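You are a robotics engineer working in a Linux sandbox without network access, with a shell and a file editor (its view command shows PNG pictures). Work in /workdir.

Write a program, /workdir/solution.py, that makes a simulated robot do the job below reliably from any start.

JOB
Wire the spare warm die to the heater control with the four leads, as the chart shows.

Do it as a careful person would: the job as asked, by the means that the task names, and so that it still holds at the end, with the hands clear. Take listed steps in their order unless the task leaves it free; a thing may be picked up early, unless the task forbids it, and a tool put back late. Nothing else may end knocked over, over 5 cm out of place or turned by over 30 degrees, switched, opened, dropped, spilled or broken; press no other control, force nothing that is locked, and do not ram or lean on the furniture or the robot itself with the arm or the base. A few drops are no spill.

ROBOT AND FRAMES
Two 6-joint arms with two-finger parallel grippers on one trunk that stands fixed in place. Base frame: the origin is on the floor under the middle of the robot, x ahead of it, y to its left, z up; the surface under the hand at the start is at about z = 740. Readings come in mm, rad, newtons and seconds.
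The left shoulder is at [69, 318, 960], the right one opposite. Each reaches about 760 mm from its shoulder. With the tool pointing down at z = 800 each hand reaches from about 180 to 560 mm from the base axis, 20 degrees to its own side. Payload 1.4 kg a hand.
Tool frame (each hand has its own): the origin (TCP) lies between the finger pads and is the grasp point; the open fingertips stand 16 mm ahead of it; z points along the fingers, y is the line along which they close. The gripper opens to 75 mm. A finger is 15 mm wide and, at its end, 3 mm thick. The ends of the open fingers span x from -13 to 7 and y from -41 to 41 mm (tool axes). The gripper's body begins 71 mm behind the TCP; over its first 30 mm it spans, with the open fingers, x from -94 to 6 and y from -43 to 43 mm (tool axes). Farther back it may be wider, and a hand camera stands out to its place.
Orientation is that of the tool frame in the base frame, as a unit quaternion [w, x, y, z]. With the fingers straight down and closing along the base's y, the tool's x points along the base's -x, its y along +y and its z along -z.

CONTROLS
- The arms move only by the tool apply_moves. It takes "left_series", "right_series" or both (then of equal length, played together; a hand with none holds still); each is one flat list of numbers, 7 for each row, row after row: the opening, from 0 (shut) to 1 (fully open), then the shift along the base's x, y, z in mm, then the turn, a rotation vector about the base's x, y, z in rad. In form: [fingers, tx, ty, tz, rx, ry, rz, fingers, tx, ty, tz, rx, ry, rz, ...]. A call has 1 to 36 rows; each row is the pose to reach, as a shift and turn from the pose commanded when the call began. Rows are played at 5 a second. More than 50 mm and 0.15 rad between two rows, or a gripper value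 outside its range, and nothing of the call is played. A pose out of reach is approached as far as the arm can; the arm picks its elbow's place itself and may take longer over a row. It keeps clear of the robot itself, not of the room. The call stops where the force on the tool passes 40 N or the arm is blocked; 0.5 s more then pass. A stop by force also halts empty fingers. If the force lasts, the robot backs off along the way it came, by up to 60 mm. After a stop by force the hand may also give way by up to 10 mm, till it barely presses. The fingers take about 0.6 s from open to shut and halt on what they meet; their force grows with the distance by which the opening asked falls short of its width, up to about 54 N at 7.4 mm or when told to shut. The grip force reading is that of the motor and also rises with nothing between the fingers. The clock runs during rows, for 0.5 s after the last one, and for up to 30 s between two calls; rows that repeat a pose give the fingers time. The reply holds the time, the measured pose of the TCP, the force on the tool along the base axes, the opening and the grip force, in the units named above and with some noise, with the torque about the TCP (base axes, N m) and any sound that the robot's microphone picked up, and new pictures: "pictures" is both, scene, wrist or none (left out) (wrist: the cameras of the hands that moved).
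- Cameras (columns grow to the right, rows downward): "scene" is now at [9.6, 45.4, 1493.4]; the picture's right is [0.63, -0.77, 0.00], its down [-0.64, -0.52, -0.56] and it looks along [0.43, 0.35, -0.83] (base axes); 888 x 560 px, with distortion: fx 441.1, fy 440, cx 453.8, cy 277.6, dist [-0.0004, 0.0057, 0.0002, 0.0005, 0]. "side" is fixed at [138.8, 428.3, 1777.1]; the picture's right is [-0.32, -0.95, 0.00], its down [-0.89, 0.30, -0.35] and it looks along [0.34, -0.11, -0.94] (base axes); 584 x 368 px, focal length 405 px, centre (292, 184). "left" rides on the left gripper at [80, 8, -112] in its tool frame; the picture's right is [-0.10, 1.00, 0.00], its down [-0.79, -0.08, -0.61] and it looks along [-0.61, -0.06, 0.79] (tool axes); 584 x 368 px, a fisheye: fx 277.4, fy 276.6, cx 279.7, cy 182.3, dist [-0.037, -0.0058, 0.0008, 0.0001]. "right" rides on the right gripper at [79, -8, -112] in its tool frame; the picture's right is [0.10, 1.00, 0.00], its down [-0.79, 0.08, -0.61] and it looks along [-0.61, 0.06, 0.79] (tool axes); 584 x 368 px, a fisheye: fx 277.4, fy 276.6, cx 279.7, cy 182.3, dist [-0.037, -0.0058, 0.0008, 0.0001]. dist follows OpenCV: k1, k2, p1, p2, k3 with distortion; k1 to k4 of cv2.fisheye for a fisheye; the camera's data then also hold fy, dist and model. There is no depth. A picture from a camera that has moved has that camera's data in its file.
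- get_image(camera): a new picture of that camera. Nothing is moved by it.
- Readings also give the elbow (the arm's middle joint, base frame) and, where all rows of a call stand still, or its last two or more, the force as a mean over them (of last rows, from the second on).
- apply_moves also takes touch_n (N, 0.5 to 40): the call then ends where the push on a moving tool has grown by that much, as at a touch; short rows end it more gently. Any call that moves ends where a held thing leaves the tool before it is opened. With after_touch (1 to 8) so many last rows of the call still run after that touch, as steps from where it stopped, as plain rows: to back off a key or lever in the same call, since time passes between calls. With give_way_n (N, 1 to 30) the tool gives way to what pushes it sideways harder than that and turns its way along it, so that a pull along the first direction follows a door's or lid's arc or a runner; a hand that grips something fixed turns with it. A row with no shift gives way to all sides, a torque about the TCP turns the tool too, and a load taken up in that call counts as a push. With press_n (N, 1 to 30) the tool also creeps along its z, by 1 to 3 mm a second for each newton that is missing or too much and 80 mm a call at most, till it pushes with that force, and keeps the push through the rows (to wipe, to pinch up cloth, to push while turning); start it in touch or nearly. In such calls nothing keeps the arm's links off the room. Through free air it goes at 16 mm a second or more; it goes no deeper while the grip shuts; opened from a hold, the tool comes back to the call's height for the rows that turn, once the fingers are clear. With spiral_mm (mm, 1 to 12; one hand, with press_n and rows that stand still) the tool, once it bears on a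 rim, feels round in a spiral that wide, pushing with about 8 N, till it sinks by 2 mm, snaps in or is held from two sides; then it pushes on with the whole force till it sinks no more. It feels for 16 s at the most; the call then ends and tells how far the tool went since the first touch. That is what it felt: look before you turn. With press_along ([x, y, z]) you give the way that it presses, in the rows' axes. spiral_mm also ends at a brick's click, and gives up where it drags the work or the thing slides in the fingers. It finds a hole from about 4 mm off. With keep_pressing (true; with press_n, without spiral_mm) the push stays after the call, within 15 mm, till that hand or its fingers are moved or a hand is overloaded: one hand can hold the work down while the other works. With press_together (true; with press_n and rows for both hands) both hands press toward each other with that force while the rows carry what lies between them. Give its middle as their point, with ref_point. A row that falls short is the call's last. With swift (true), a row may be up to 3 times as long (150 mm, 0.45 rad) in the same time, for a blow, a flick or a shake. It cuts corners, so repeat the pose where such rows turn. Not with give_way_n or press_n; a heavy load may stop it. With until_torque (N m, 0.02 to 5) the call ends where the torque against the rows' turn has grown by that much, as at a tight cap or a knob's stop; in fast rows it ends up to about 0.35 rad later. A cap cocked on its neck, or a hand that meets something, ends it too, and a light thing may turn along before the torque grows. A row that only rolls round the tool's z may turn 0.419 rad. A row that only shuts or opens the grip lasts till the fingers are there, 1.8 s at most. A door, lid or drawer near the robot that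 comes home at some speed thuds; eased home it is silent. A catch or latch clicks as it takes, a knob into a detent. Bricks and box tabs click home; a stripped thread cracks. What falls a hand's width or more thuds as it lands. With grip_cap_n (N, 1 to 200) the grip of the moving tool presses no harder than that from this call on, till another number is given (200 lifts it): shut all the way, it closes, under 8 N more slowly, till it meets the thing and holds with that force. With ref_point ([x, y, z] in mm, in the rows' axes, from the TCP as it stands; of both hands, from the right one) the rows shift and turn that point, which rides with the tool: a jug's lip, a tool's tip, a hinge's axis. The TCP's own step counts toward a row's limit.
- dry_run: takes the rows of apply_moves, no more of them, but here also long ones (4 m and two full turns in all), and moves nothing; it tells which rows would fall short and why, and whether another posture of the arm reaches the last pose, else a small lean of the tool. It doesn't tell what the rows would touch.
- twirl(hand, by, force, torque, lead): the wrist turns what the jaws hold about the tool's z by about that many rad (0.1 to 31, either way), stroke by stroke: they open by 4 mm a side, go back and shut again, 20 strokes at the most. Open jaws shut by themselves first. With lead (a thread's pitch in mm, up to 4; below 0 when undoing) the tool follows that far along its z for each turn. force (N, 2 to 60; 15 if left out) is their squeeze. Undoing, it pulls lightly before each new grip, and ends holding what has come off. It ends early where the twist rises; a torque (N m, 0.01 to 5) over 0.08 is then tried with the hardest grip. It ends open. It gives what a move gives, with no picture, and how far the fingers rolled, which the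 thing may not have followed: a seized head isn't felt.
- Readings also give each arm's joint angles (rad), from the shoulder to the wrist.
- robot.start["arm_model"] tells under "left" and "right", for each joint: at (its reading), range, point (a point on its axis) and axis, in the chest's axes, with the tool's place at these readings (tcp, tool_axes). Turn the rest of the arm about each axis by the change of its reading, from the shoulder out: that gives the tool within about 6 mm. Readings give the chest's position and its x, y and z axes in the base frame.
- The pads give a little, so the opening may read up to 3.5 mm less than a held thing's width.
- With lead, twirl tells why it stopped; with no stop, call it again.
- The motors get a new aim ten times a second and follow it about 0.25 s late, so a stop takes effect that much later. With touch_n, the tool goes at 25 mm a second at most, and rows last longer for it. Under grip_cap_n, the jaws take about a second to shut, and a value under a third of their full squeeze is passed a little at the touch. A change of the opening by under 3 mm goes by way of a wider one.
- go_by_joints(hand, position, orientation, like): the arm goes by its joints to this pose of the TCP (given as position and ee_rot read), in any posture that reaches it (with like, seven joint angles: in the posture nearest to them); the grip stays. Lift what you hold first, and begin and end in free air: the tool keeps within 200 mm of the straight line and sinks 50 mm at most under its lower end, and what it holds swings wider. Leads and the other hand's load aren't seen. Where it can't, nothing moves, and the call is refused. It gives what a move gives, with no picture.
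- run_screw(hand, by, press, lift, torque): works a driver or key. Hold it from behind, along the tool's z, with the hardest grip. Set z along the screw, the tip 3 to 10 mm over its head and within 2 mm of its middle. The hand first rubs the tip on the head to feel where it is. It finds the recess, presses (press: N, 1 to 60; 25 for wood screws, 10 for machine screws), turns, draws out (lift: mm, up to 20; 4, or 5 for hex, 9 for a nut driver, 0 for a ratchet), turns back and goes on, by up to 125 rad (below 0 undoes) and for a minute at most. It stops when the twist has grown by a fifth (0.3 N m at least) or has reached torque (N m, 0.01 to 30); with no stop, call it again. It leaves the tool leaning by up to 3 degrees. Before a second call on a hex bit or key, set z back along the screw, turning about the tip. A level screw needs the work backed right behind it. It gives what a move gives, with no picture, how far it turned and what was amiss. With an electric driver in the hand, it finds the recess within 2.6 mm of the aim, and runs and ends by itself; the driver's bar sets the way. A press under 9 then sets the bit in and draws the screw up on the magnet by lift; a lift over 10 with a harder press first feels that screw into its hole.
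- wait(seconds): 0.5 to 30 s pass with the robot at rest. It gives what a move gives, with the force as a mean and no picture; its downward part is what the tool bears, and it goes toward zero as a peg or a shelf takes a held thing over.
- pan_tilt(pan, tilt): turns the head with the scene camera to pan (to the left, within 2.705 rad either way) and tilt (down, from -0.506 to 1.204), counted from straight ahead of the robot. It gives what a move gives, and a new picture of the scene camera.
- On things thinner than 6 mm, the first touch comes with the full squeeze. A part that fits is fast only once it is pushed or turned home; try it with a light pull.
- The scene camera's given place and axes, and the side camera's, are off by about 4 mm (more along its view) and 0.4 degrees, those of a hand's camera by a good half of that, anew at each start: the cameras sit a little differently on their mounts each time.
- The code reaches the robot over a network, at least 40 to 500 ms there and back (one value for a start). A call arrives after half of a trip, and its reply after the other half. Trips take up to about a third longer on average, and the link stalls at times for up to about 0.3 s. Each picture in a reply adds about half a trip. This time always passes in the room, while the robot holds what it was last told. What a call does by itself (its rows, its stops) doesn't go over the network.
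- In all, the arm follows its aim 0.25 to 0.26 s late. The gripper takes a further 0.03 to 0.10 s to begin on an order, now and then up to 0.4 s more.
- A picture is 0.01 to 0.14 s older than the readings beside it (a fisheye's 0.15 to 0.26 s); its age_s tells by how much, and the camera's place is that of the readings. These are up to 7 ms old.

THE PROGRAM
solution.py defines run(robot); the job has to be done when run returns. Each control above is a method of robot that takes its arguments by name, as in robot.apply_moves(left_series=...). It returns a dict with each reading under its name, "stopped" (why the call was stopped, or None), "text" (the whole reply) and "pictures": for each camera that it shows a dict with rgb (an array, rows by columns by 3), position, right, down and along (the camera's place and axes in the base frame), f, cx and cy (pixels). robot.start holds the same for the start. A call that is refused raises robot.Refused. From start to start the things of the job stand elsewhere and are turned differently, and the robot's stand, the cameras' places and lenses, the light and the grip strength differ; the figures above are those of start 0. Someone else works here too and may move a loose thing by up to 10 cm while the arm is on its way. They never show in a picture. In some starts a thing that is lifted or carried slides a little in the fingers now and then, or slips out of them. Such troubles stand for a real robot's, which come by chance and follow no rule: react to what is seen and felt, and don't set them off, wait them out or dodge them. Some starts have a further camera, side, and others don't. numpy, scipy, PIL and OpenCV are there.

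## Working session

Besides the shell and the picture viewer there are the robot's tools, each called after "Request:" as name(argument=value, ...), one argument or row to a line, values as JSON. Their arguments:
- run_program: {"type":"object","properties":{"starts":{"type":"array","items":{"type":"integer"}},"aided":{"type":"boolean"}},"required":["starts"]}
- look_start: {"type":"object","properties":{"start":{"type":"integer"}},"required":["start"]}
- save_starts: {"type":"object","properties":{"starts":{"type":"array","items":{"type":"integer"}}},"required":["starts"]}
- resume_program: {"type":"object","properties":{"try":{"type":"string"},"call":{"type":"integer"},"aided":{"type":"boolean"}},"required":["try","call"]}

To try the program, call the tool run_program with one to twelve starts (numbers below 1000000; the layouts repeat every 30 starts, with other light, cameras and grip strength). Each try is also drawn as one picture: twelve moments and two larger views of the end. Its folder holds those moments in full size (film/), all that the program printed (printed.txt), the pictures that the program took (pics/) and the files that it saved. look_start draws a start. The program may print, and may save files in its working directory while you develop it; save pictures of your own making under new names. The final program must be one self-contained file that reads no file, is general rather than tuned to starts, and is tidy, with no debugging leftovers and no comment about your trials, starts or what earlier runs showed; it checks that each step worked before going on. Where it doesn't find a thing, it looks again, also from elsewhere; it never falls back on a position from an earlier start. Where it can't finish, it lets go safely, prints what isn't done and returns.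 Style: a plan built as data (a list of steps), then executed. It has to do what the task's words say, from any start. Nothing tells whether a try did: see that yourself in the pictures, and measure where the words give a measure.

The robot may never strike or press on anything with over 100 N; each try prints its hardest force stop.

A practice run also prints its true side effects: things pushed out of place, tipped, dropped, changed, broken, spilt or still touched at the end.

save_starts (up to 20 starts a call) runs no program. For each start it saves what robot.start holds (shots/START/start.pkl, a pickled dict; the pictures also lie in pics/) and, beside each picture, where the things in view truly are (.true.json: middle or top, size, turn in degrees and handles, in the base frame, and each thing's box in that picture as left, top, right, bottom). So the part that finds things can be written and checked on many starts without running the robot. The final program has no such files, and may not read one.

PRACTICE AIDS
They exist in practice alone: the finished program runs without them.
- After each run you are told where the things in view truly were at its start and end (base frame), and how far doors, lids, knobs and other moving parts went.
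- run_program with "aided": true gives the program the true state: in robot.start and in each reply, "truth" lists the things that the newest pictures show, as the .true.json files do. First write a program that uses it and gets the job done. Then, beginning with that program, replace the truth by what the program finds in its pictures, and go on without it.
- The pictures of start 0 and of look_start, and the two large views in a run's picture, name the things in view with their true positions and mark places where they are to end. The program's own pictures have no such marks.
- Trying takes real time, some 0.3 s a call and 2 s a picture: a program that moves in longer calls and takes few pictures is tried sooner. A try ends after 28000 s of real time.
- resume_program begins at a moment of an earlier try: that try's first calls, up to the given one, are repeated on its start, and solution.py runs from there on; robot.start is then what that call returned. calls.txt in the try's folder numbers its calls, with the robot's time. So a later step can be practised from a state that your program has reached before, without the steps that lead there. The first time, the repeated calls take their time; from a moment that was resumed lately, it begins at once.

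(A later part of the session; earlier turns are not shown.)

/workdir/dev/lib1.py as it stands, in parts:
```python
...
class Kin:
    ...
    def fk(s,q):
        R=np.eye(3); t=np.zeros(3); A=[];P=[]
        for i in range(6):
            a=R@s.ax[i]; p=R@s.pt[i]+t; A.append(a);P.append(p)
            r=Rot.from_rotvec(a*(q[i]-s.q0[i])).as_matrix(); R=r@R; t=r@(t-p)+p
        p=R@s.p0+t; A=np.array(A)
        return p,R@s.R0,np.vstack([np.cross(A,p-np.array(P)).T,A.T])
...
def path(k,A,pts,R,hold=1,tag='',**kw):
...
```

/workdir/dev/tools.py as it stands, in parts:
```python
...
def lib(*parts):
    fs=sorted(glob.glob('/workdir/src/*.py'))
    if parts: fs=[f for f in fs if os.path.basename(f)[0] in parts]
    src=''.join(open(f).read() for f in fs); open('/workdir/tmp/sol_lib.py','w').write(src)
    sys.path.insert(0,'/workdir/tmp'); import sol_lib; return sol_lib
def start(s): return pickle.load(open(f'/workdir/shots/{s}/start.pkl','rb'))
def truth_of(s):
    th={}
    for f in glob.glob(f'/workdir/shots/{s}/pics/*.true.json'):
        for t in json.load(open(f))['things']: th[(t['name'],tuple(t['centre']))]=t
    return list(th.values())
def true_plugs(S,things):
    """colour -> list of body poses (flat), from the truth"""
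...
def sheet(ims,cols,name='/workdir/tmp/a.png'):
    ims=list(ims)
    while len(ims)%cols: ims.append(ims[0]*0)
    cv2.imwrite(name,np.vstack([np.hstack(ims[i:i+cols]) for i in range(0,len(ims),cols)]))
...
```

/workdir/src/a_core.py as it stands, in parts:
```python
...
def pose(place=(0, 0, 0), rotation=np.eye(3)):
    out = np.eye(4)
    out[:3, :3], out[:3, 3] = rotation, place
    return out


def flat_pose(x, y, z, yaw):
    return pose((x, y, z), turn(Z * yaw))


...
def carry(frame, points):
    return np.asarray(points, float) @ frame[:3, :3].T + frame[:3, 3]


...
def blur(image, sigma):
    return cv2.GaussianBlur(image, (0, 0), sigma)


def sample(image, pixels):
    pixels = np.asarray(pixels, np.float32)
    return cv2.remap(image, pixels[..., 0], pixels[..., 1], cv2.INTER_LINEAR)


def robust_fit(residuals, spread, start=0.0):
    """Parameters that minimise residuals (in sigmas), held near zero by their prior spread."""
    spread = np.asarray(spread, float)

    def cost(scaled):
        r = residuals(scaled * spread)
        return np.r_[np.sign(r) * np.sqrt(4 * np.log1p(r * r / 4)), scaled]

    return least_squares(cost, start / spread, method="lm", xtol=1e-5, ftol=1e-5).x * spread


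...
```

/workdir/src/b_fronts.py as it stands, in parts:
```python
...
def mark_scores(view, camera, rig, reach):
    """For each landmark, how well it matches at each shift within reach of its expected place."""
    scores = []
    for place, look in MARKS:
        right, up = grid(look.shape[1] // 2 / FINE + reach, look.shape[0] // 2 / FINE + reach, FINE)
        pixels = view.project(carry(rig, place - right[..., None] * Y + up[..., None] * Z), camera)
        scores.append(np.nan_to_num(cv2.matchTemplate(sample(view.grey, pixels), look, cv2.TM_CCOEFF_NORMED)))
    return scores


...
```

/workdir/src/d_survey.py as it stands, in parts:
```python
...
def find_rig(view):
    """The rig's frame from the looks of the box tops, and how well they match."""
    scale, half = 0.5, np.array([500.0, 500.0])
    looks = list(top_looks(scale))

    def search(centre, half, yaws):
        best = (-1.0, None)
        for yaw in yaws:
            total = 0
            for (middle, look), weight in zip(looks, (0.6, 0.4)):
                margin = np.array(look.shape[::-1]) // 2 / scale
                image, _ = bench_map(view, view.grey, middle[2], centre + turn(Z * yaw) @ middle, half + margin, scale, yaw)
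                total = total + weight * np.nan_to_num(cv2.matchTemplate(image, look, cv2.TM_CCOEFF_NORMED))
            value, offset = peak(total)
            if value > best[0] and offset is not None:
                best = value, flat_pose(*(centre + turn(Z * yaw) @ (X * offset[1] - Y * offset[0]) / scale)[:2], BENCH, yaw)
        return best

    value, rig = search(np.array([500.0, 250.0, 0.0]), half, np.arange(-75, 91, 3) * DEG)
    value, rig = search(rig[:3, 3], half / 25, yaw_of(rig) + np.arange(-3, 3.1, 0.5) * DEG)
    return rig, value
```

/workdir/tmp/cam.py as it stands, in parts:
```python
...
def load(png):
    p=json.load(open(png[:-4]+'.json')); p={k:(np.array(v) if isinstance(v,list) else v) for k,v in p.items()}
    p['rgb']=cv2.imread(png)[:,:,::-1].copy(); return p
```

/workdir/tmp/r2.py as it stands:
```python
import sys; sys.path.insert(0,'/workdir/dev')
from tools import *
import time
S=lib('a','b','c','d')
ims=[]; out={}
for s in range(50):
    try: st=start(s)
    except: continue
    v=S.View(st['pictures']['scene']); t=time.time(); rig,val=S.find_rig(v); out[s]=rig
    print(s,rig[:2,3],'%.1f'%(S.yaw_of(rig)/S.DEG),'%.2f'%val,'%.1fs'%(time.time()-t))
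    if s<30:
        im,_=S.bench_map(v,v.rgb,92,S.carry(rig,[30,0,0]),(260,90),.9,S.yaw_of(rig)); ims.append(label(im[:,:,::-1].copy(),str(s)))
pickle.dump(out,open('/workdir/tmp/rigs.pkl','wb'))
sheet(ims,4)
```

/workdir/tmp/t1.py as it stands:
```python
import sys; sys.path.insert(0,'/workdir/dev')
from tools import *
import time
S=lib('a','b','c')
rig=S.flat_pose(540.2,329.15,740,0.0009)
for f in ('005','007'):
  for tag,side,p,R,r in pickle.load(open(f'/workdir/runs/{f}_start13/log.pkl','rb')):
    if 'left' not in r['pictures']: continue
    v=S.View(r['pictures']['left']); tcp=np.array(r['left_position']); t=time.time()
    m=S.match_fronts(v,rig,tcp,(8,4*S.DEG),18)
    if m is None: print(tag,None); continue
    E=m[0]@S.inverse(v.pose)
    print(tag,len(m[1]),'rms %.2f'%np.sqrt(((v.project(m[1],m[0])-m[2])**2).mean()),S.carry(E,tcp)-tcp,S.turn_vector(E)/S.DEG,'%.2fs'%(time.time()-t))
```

View /workdir/tmp/a.png

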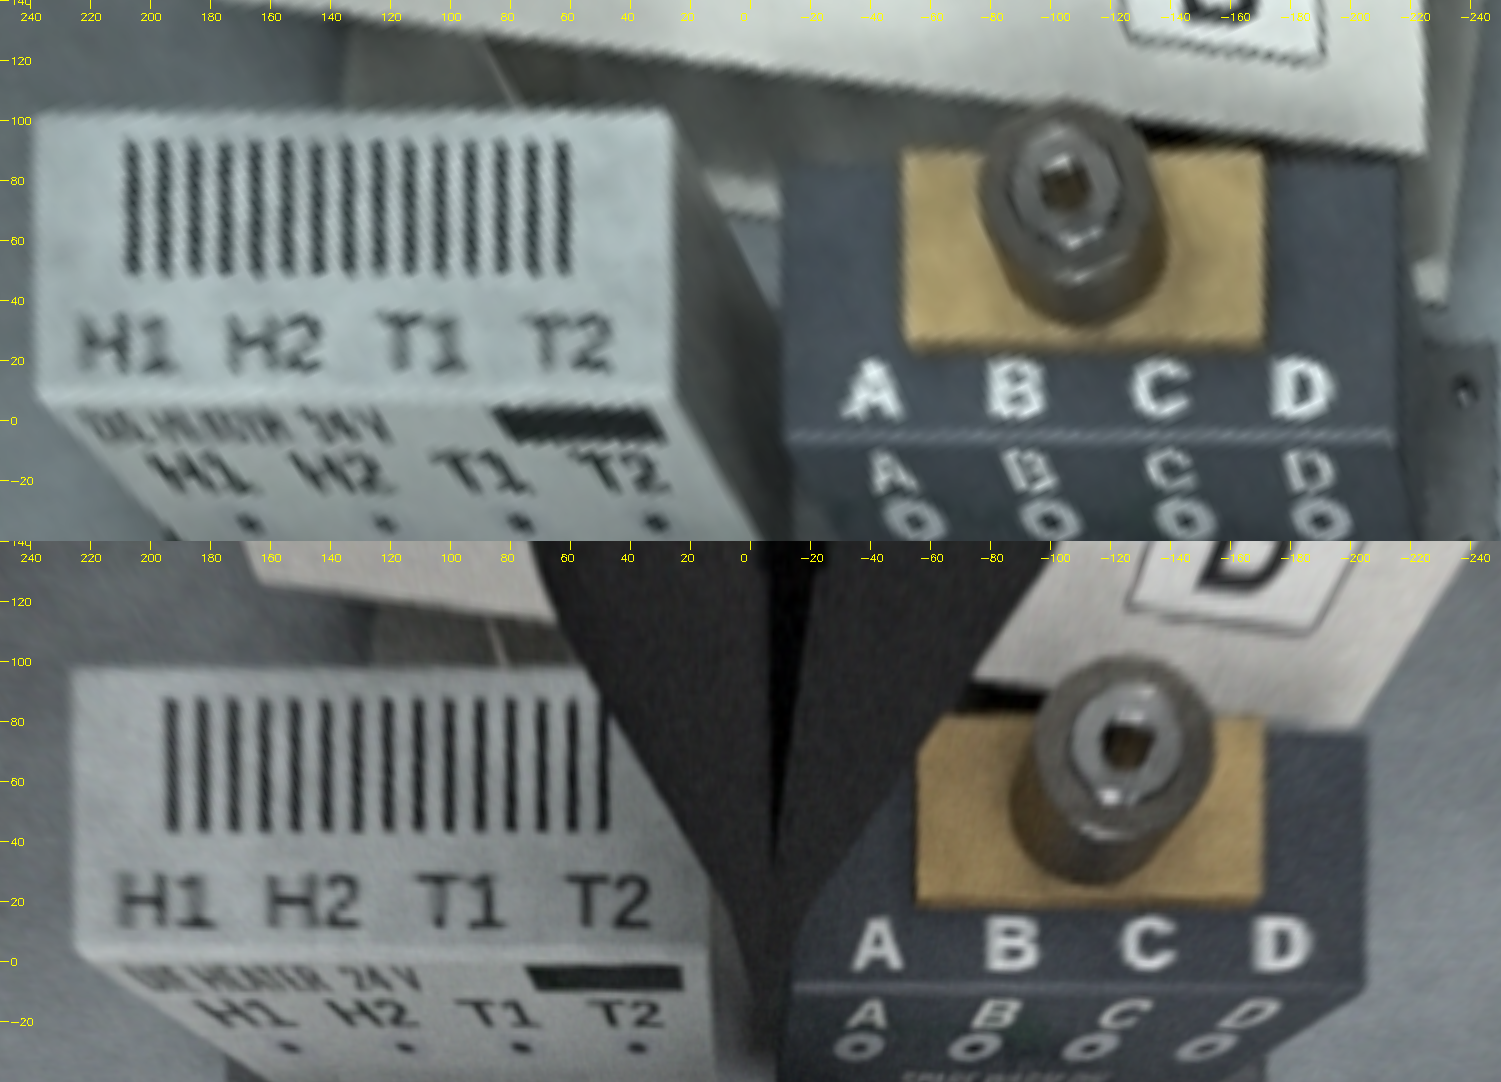

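```bash
cd /workdir && python3 - <<'E'
s=open('/workdir/src/d_survey.py').read()
s=s.replace("best = (-1.0, None)\n","best = 0.0, pose(centre)\n")
open('/workdir/src/d_survey.py','w').write(s)
E
python3 tmp/r2.py
```

```text
0 [540.89 336.76] 0.0 0.76 3.3s
1 [529.71 328.79] 0.0 0.48 3.0s
2 [543.06 325.25] -0.5 0.79 3.1s
3 [495.06 191.97] 45.0 0.44 3.2s
4 [-108.13    8.05] 0.0 0.00 3.3s
5 [  3.96 197.74] 13.5 0.37 3.5s
6 [553.3  334.56] 0.0 0.79 3.2s
7 [535.75 327.82] 0.5 0.67 3.3s
8 [550.62 327.86] 0.0 0.81 3.4s
9 [527.23 330.06] 0.0 0.43 3.2s
10 [533.6  330.24] 0.0 0.74 3.2s
11 [546.23 337.07] 0.0 0.81 3.2s
12 [542.28 336.28] 0.0 0.64 3.1s
13 [546.34 341.79] 0.0 0.78 3.2s
14 [538.91 326.17] 0.0 0.81 3.1s
15 [439.91 274.73] 45.0 0.70 3.0s
16 [  37.01 -218.79] 90.0 0.09 3.1s
17 [533.58 335.8 ] -0.5 0.40 3.3s
18 [539.4  331.05] -0.5 0.74 3.3s
19 [510.67 191.62] 45.0 0.45 3.3s
20 [-114.98   80.82] 0.0 0.00 3.0s
21 [ -41.64 -156.17] 87.0 0.10 3.3s
22 [537.73 326.28] 0.0 0.39 3.3s
23 [-122.75  139.32] 0.0 0.00 3.2s
24 [434.94 268.43] 45.0 0.42 3.2s
25 [510.63 196.98] 45.0 0.44 3.2s
26 [-122.38   62.77] 0.0 0.00 3.3s
27 [202.89 527.58] -78.0 0.36 3.3s
28 [  17.25 -103.11] 0.0 0.00 3.5s
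29 [502.4  188.45] 45.0 0.45 3.5s
30 [538.75 334.77] 0.0 0.74 3.6s
31 [544.35 336.04] 0.0 0.80 3.6s
32 [-142.46  136.73] 0.0 0.00 3.5s
33 [502.38 192.53] 45.0 0.41 3.7s
34 [529.06 329.95] 0.0 0.42 3.5s
35 [530.37 325.98] 0.5 0.76 3.7s
36 [546.68 335.59] 0.0 0.77 3.3s
37 [539.92 336.28] 0.0 0.72 3.2s
38 [-144.32   40.45] 60.0 0.11 2.9s
39 [ 13.3  212.11] 10.5 0.38 3.1s
40 [  -8.17 -159.96] 0.0 0.00 3.2s
41 [-47.93  57.26] 0.0 0.00 3.5s
42 [-83.22  34.95] 0.0 0.00 3.0s
43 [536.33 324.77] 0.0 0.68 3.5s
44 [ -20.7  -123.25] 87.0 0.13 3.4s
45 [  -0.57 -206.43] 0.0 0.00 3.6s
46 [440.68 267.15] 45.0 0.70 3.2s
47 [ 143.8  -175.24] 0.0 0.00 3.2s
48 [540.86 339.44] -0.5 0.69 3.1s
49 [497.28 190.57] 44.5 0.37 3.3s
```

View /workdir/tmp/a.png

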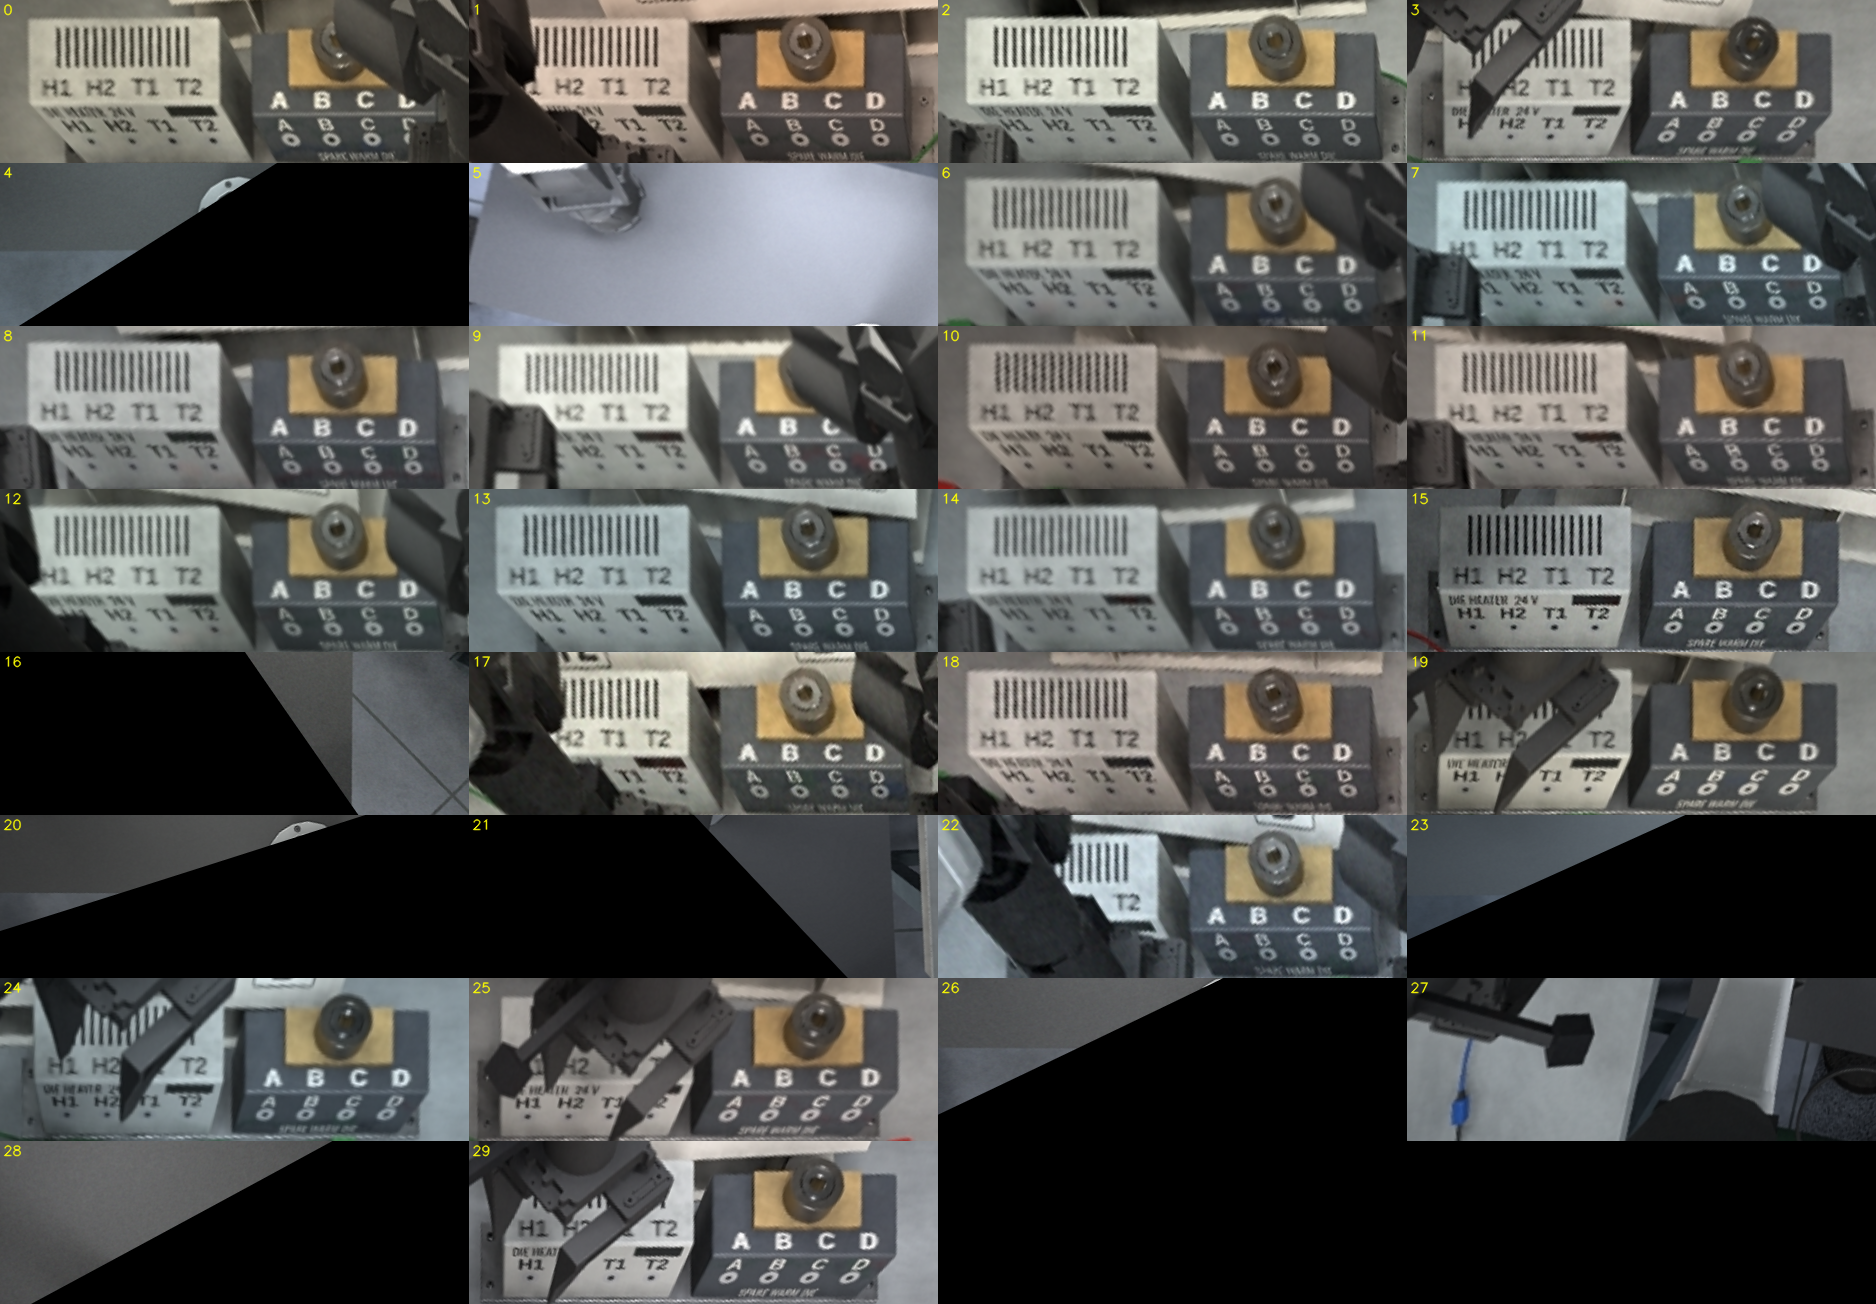

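```bash
cd /workdir && cat > tmp/k1.py <<'E'
import sys; sys.path.insert(0,'/workdir/dev')
from tools import *
from scipy.spatial.transform import Rotation as Rot
exec(open('/workdir/dev/lib1.py').read())
for s in (13,3,15):
    st=start(s); print(s,st['chest position'],st['chest axes'],st['left_position'],st['right_position'],st['head pan, tilt'])
    for side in ('left','right'):
        k=Kin(st,side); 
        if s==13:
            print(st['arm_model'][side]); 
        q=np.zeros(6); p,R,J=k.fk(q)
        print(side,'zero pose',p,R.ravel())
        Rr=np.eye(3); t=np.zeros(3)
        for i in range(6):
            a=Rr@k.ax[i]; pp=Rr@k.pt[i]+t; print('   ',a,pp,k.rng[i])
            r=Rot.from_rotvec(a*(q[i]-k.q0[i])).as_matrix(); Rr=r@Rr; t=r@(t-pp)+pp
E
python3 tmp/k1.py
```

```text
13 [-0.2, 0.2, 960.1] [[1.0, 0.0, 0.0], [0.0, 1.0, 0.0], [0.0, 0.0, 1.0]] [158.3, 540.6, 990.4] [314.7, -348.0, 944.8] [0.433, 1.051]
{'at': [-1.03062, 0.01937, 0.0, 1.7654, 1.34827, 1.57987, -1.02957], 'range': [[-2.58309, 3.01942], [-1.53589, 2.05949], [0.0, 0.0], [0.03491, 3.05433], [-1.53589, 1.53589], [0.03491, 3.10669], [-2.05949, 2.05949]], 'point': [[60.0, 300.0, -40.9], [70.3, 317.1, 0.0], [70.3, 317.1, 0.0], [72.9, 321.5, 264.0], [202.6, 537.8, 270.6], [223.2, 572.2, 196.9], [202.8, 538.7, 161.3]], 'axis': [[0.0, 0.0, -1.0], [-0.8576, 0.5143, 0.0], [0.0, 0.0, 0.0], [-0.8576, 0.5143, 0.0], [-0.8576, 0.5143, 0.0], [0.5143, 0.8576, 0.0086], [0.0034, -0.012, 0.9999]], 'slides': [False, False, False, False, False, False, False], 'tcp': [158.4, 540.3, 30.4], 'tool_axes': [[-1.0, -0.0011, 0.0034], [-0.0011, 0.9999, 0.012], [-0.0034, 0.012, -0.9999]]}
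left zero pose [  63.78  133.91 1543.27] [ 1.  0.  0.  0.  0. -1.  0.  1.  0.]
    [ 0.  0. -1.] [ 59.8 300.2 919.2] [-2.58  3.02]
    [0. 1. 0.] [ 79.76 300.16 960.1 ] [-1.54  2.06]
    [ 0.  1. -0.] [  79.76  300.19 1224.15] [0.03 3.05]
    [0. 1. 0.] [  19.75  300.21 1469.2 ] [-1.54  1.54]
    [-1.  0. -0.] [ -19.71  300.23 1543.24] [0.03 3.11]
    [-0.  1. -0.] [  19.82  264.97 1543.19] [-2.06  2.06]
{'at': [-0.1508, 0.13247, 0.0, 1.82579, 1.19049, 1.58563, -0.1508], 'range': [[-2.58309, 3.01942], [-1.53589, 2.05949], [0.0, 0.0], [0.03491, 3.05433], [-1.53589, 1.53589], [0.03491, 3.10669], [-2.05949, 2.05949]], 'point': [[60.0, -300.0, -40.9], [79.8, -303.0, 0.0], [79.8, -303.0, 0.0], [114.3, -308.2, 261.7], [360.9, -345.7, 224.7], [399.5, -351.6, 150.4], [360.1, -346.1, 115.4]], 'axis': [[0.0, 0.0, 1.0], [0.1503, 0.9886, 0.0], [0.0, 0.0, 0.0], [0.1503, 0.9886, 0.0], [0.1503, 0.9886, 0.0], [-0.9886, 0.1503, 0.0071], [-0.0092, -0.0135, -0.9999]], 'slides': [False, False, False, False, False, False, False], 'tcp': [314.9, -347.9, -15.2], 'tool_axes': [[-1.0, 0.0, 0.0092], [-0.0001, 0.9999, -0.0135], [-0.0092, -0.0135, -0.9999]]}
right zero pose [  63.81 -133.48 1543.05] [ 1.  0.  0. -0. -0.  1.  0. -1. -0.]
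    [0. 0. 1.] [  59.8 -299.8  919.2] [-2.58  3.02]
    [0. 1. 0.] [  79.83 -299.79  960.1 ] [-1.54  2.06]
    [0. 1. 0.] [  79.84 -299.75 1224.12] [0.03 3.05]
    [0. 1. 0.] [  19.85 -299.75 1469.04] [-1.54  1.54]
    [ 1. -0.  0.] [ -19.72 -299.78 1543.06] [0.03 3.11]
    [ 0.  1. -0.] [  19.81 -264.5  1543.02] [-2.06  2.06]
3 [0.0, 0.1, 959.9] [[1.0, 0.0, 0.0], [0.0, 1.0, 0.0], [0.0, 0.0, 1.0]] [275.6, 280.5, 991.9] [298.5, -399.3, 949.9] [0.204, 1.098]
left zero pose [  64.07  133.76 1542.85] [ 1.  0.  0.  0. -0. -1. -0.  1. -0.]
    [ 0.  0. -1.] [ 60.  300.1 919. ] [-2.58  3.02]
    [-0.  1.  0.] [ 79.96 300.06 959.9 ] [-1.54  2.06]
    [-0.  1. -0.] [  80.03  300.1  1223.9 ] [0.03 3.05]
    [-0.  1. -0.] [  20.07  300.06 1468.85] [-1.54  1.54]
    [-1. -0.  0.] [ -19.44  300.03 1542.82] [0.03 3.11]
    [-0.  1.  0.] [  20.05  264.69 1542.84] [-2.06  2.06]
right zero pose [  63.84 -133.62 1542.93] [ 1.  0. -0.  0. -0.  1. -0. -1.  0.]
    [0. 0. 1.] [  60.  -299.9  919. ] [-2.58  3.02]
    [0. 1. 0.] [  80.02 -299.92  959.9 ] [-1.54  2.06]
    [0. 1. 0.] [  79.95 -299.87 1223.87] [0.03 3.05]
    [ 0.  1. -0.] [  19.86 -299.87 1468.88] [-1.54  1.54]
    [ 1. -0. -0.] [ -19.65 -299.91 1542.92] [0.03 3.11]
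    [-0.  1.  0.] [  19.83 -264.66 1542.95] [-2.06  2.06]
15 [0.1, -0.2, 960.0] [[1.0, 0.0, 0.0], [0.0, 1.0, 0.0], [0.0, 0.0, 1.0]] [304.7, 374.5, 1008.1] [315.3, -349.2, 947.1] [0.394, 1.201]
left zero pose [  64.1   133.54 1542.98] [ 1. -0. -0.  0. -0. -1.  0.  1. -0.]
    [ 0.  0. -1.] [ 60.1 299.8 919.1] [-2.58  3.02]
    [0. 1. 0.] [ 80.08 299.74 960.  ] [-1.54  2.06]
    [ 0.  1. -0.] [  80.1   299.82 1223.96] [0.03 3.05]
    [ 0.  1. -0.] [  20.08  299.82 1468.98] [-1.54  1.54]
    [-1.  0. -0.] [ -19.4   299.85 1542.98] [0.03 3.11]
    [0. 1. 0.] [  20.06  264.54 1542.92] [-2.06  2.06]
right zero pose [  64.09 -133.98 1542.95] [ 1.  0.  0. -0.  0.  1. -0. -1. -0.]
    [0. 0. 1.] [  60.1 -300.2  919.1] [-2.58  3.02]
    [0. 1. 0.] [  80.14 -300.15  960.  ] [-1.54  2.06]
    [0. 1. 0.] [  80.1  -300.14 1223.98] [0.03 3.05]
    [ 0.  1. -0.] [  20.06 -300.21 1469.04] [-1.54  1.54]
    [ 1. -0. -0.] [ -19.38 -300.24 1543.05] [0.03 3.11]
    [ 0.  1. -0.] [  20.08 -264.95 1542.98] [-2.06  2.06]
```

```bash
cd /workdir && python3 - <<'E'
s=open('/workdir/src/a_core.py').read()
s=s.replace('''def robust_fit(''','''def likeness(image, look, noise=3.0):
    """Normalised correlation of look at each place in image; plain areas score low."""
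    look = (look - look.mean()) / (look.std() * look.size)
    mean, square = (cv2.matchTemplate(power, np.full_like(look, 1 / look.size), cv2.TM_CCORR) for power in (image, image * image))
    return cv2.matchTemplate(image, look, cv2.TM_CCORR) / np.sqrt(np.maximum(square - mean * mean, 0) + noise ** 2)


def robust_fit(''')
s=s.replace('''    mean, square = (cv2.matchTemplate(power, np.full_like(look, 1 / look.size), cv2.TM_CCORR) for power in (image, image * image))
''','''    rows, cols = np.array(image.shape) - look.shape + 1
    mean, square = (cv2.blur(power, look.shape[::-1], anchor=(0, 0))[:rows, :cols] for power in (image, image * image))
''')
open('/workdir/src/a_core.py','w').write(s)
s=open('/workdir/src/d_survey.py').read()
s=s.replace("np.nan_to_num(cv2.matchTemplate(image, look, cv2.TM_CCOEFF_NORMED))","likeness(image, look, 8)")
s=s.replace("np.array([500.0, 500.0])","np.array([350.0, 350.0])")
open('/workdir/src/d_survey.py','w').write(s)
s=open('/workdir/src/b_fronts.py').read()
s=s.replace("np.nan_to_num(cv2.matchTemplate(sample(view.grey, pixels), look, cv2.TM_CCOEFF_NORMED))","likeness(sample(view.grey, pixels), look, 1.5)")
open('/workdir/src/b_fronts.py','w').write(s)
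E
python3 tmp/r2.py | awk '{printf "%s | ", $0} NR%3==0{print ""}'; python3 tmp/t1.py | head -30
cat > tmp/lay.py <<'E'
import sys; sys.path.insert(0,'/workdir/dev')
from tools import *
S=lib('a','b','c','d'); rigs=pickle.load(open('/workdir/tmp/rigs.pkl','rb'))
N=[S.flat_pose(540,330,740,0),S.flat_pose(438,269,740,np.pi/4),S.flat_pose(502,191,740,np.pi/4)]
ims=[]; col={'red':(0,0,255),'orange':(0,140,255),'green':(0,170,0),'blue':(255,60,0)}
for s in range(30):
    rig=min(N,key=lambda n:np.linalg.norm(n[:2,3]-rigs[s][:2,3]))
    if s in (3,19,25,28,29): rig=min(N[1:],key=lambda n:np.linalg.norm(n[:2,3]-rigs[s][:2,3]))
    th=truth_of(s)+(truth_of(s+30) if s<20 else []); im=np.full((300,370,3),255,np.uint8); k=.33
    px=lambda p:(int(185-(p[1]-250)*k),int(290-p[0]*k))
    for sg in (1,-1): cv2.polylines(im,[np.array([px(p) for p in S.carry(rig,[[0,14*sg,0],[0,222*sg,0],[92,222*sg,0],[92,14*sg,0]])])],True,(0,0,0))
    cv2.circle(im,px((60,300)),8,(0,0,0)); cv2.circle(im,px((60,300)),int(530*k),(200,200,200)); cv2.line(im,px((130,-400)),px((130,400)),(150,150,150))
    for c,ps in true_plugs(S,th).items():
        for p in ps: cv2.arrowedLine(im,px(S.carry(p,[-30,0,0])),px(S.carry(p,[25,0,0])),col[c],2,tipLength=.4)
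    for t in th:
        if t['name'].endswith('lead'): cv2.line(im,px(t['corners'][0]),px(max(t['corners'],key=lambda e:np.linalg.norm(np.subtract(e,t['corners'][0])))),col[t['name'].split()[0]],1)
        elif 'plug' not in t['name']:
            F=S.flat_pose(*t['centre'],np.radians(t['yaw'])); a,b=np.array(t['size'][:2])/2
            cv2.polylines(im,[np.array([px(p) for p in S.carry(F,[[a,b,0],[a,-b,0],[-a,-b,0],[-a,b,0]])])],True,(120,120,120))
    cv2.putText(im,str(s),(3,14),0,.5,(0,0,0)); cv2.rectangle(im,(0,0),(369,299),(0,0,0)); ims.append(im)
sheet(ims,5)
E
python3 tmp/lay.py
```

```text
0 [540.88 336.76] 0.0 0.74 1.6s | 1 [529.71 328.79] 0.0 0.47 1.5s | 2 [543.06 325.25] -0.5 0.77 1.6s | 
3 [495.07 191.96] 45.0 0.44 1.6s | 4 [542.62 343.26] 0.0 0.45 1.5s | 5 [532.74 536.36] -7.0 0.34 1.4s | 
6 [553.29 334.56] 0.0 0.76 1.4s | 7 [535.75 327.82] 0.5 0.66 1.5s | 8 [550.61 327.85] 0.0 0.79 1.7s | 
9 [527.23 330.06] 0.0 0.42 1.7s | 10 [533.6  330.24] 0.0 0.71 1.6s | 11 [546.22 337.07] 0.0 0.78 1.6s | 
12 [542.28 336.28] 0.0 0.62 1.6s | 13 [546.34 341.79] 0.0 0.76 1.6s | 14 [538.92 326.17] 0.0 0.78 1.7s | 
15 [439.91 274.73] 45.0 0.69 1.6s | 16 [435.19 266.72] 44.5 0.53 1.6s | 17 [533.58 335.8 ] -0.5 0.40 1.6s | 
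18 [539.4  331.05] -0.5 0.72 1.6s | 19 [510.67 191.62] 45.0 0.44 1.7s | 20 [540.36 328.07] 0.0 0.34 1.7s | 
21 [530.61 320.  ] 0.5 0.37 1.7s | 22 [537.73 326.27] 0.0 0.39 1.7s | 23 [534.87 335.12] -0.5 0.45 1.7s | 
24 [434.94 268.43] 45.0 0.41 1.7s | 25 [510.62 196.98] 45.0 0.43 1.6s | 26 [551.67 331.26] -0.5 0.61 1.6s | 
27 [202.92 527.54] -78.0 0.35 1.6s | 28 [502.3  197.94] 45.0 0.38 1.8s | 29 [502.41 188.45] 45.0 0.44 1.7s | 
30 [538.75 334.77] 0.0 0.72 1.7s | 31 [544.35 336.04] 0.0 0.79 1.5s | 32 [ 488.81 -126.63] 57.5 0.37 1.7s | 
33 [502.38 192.53] 45.0 0.40 1.7s | 34 [529.05 329.94] 0.0 0.41 1.6s | 35 [530.37 325.97] 0.5 0.74 1.6s | 
36 [546.68 335.59] 0.0 0.76 1.5s | 37 [539.92 336.27] 0.0 0.69 1.6s | 38 [531.73 -67.03] 51.0 0.37 1.7s | 
39 [730.38  99.71] -63.0 0.36 1.7s | 40 [528.31 321.46] 0.0 0.59 1.6s | 41 [538.57 333.74] 0.0 0.66 1.6s | 
42 [543.24 330.93] -0.5 0.49 1.5s | 43 [536.33 324.77] 0.0 0.67 1.6s | 44 [537.67 322.58] 0.0 0.41 1.7s | 
45 [435.48 259.54] 45.0 0.52 1.7s | 46 [440.68 267.15] 45.0 0.68 1.6s | 47 [403.79 148.5 ] -75.0 0.31 1.6s | 
48 [540.86 339.44] -0.5 0.68 1.6s | 49 [497.28 190.57] 44.5 0.36 1.5s | v 14 rms 0.11 [-4.16 -0.42  3.69] [-0.67 -1.45  2.85] 0.14s
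v 14 rms 0.17 [-4.89 -0.27  4.06] [-1.16 -1.78  2.77] 0.13s
v 14 rms 0.13 [-3.3  -2.06  4.16] [-1.21 -1.36  2.41] 0.14s
v 15 rms 0.12 [-3.87 -0.7   4.67] [-1.31 -1.32  2.47] 0.13s
v 18 rms 0.15 [-3.29 -0.65  4.91] [-1.09 -1.24  2.59] 0.14s
v 17 rms 0.21 [-4.3  -0.54  5.06] [-1.38 -1.47  2.41] 0.14s
v 16 rms 0.13 [-4.32 -2.12  5.03] [-1.33 -1.73  2.32] 0.14s
v 18 rms 0.18 [-4.83 -1.04  4.98] [-1.5  -1.61  2.29] 0.14s
v 14 rms 0.08 [-3.09 -2.49  3.84] [-0.66 -1.77  2.42] 0.14s
v 18 rms 0.10 [-3.93 -1.31  6.08] [-1.24 -0.96  2.31] 0.14s
v 12 rms 0.19 [-2.68 -1.06  2.94] [-0.08 -1.65  2.72] 0.14s
v 20 rms 0.13 [-0.17 -0.41  3.18] [ 0.37 -1.81  2.75] 0.14s
side 11 rms 0.20 [-1.9  -0.51  3.  ] [-0.3  -1.86  2.88] 0.13s
low 6 rms 0.09 [ 1.02 -3.55  2.8 ] [ 0.15 -3.34  2.  ] 0.13s
up 6 rms 0.07 [ 0.54 -3.17  2.97] [ 0.18 -3.17  1.91] 0.14s
shut 6 rms 0.06 [ 0.72 -3.46  3.01] [ 0.18 -3.07  1.93] 0.14s
lift 7 rms 0.17 [ 1.   -3.16  1.83] [ 0.15 -3.51  2.18] 0.13s
turn 16 rms 0.11 [-3.88 -2.01  3.53] [-1.26 -1.2   2.43] 0.13s
pre 15 rms 0.13 [-5.47 -0.41  3.01] [-1.36 -1.22  2.65] 0.13s
servo 14 rms 0.13 [-4.58 -0.17  3.79] [-1.29 -1.24  2.7 ] 0.14s
servo 14 rms 0.13 [-4.21 -0.04  3.72] [-1.32 -1.29  2.68] 0.13s
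servo 14 rms 0.13 [-4.26 -0.04  3.75] [-1.31 -1.26  2.7 ] 0.14s
servo 14 rms 0.13 [-4.2  -0.02  3.69] [-1.33 -1.33  2.68] 0.14s
spiral 14 rms 0.15 [-5.6   0.4   4.67] [-0.92 -0.94  3.16] 0.14s
rest 14 rms 0.15 [-5.71  0.43  4.7 ] [-0.92 -0.91  3.17] 0.15s
open 15 rms 0.17 [-5.5   0.59  3.99] [-0.84 -0.99  3.14] 0.14s
away 15 rms 0.17 [-5.22  0.9   2.26] [-1.02 -1.26  2.95] 0.14s
```

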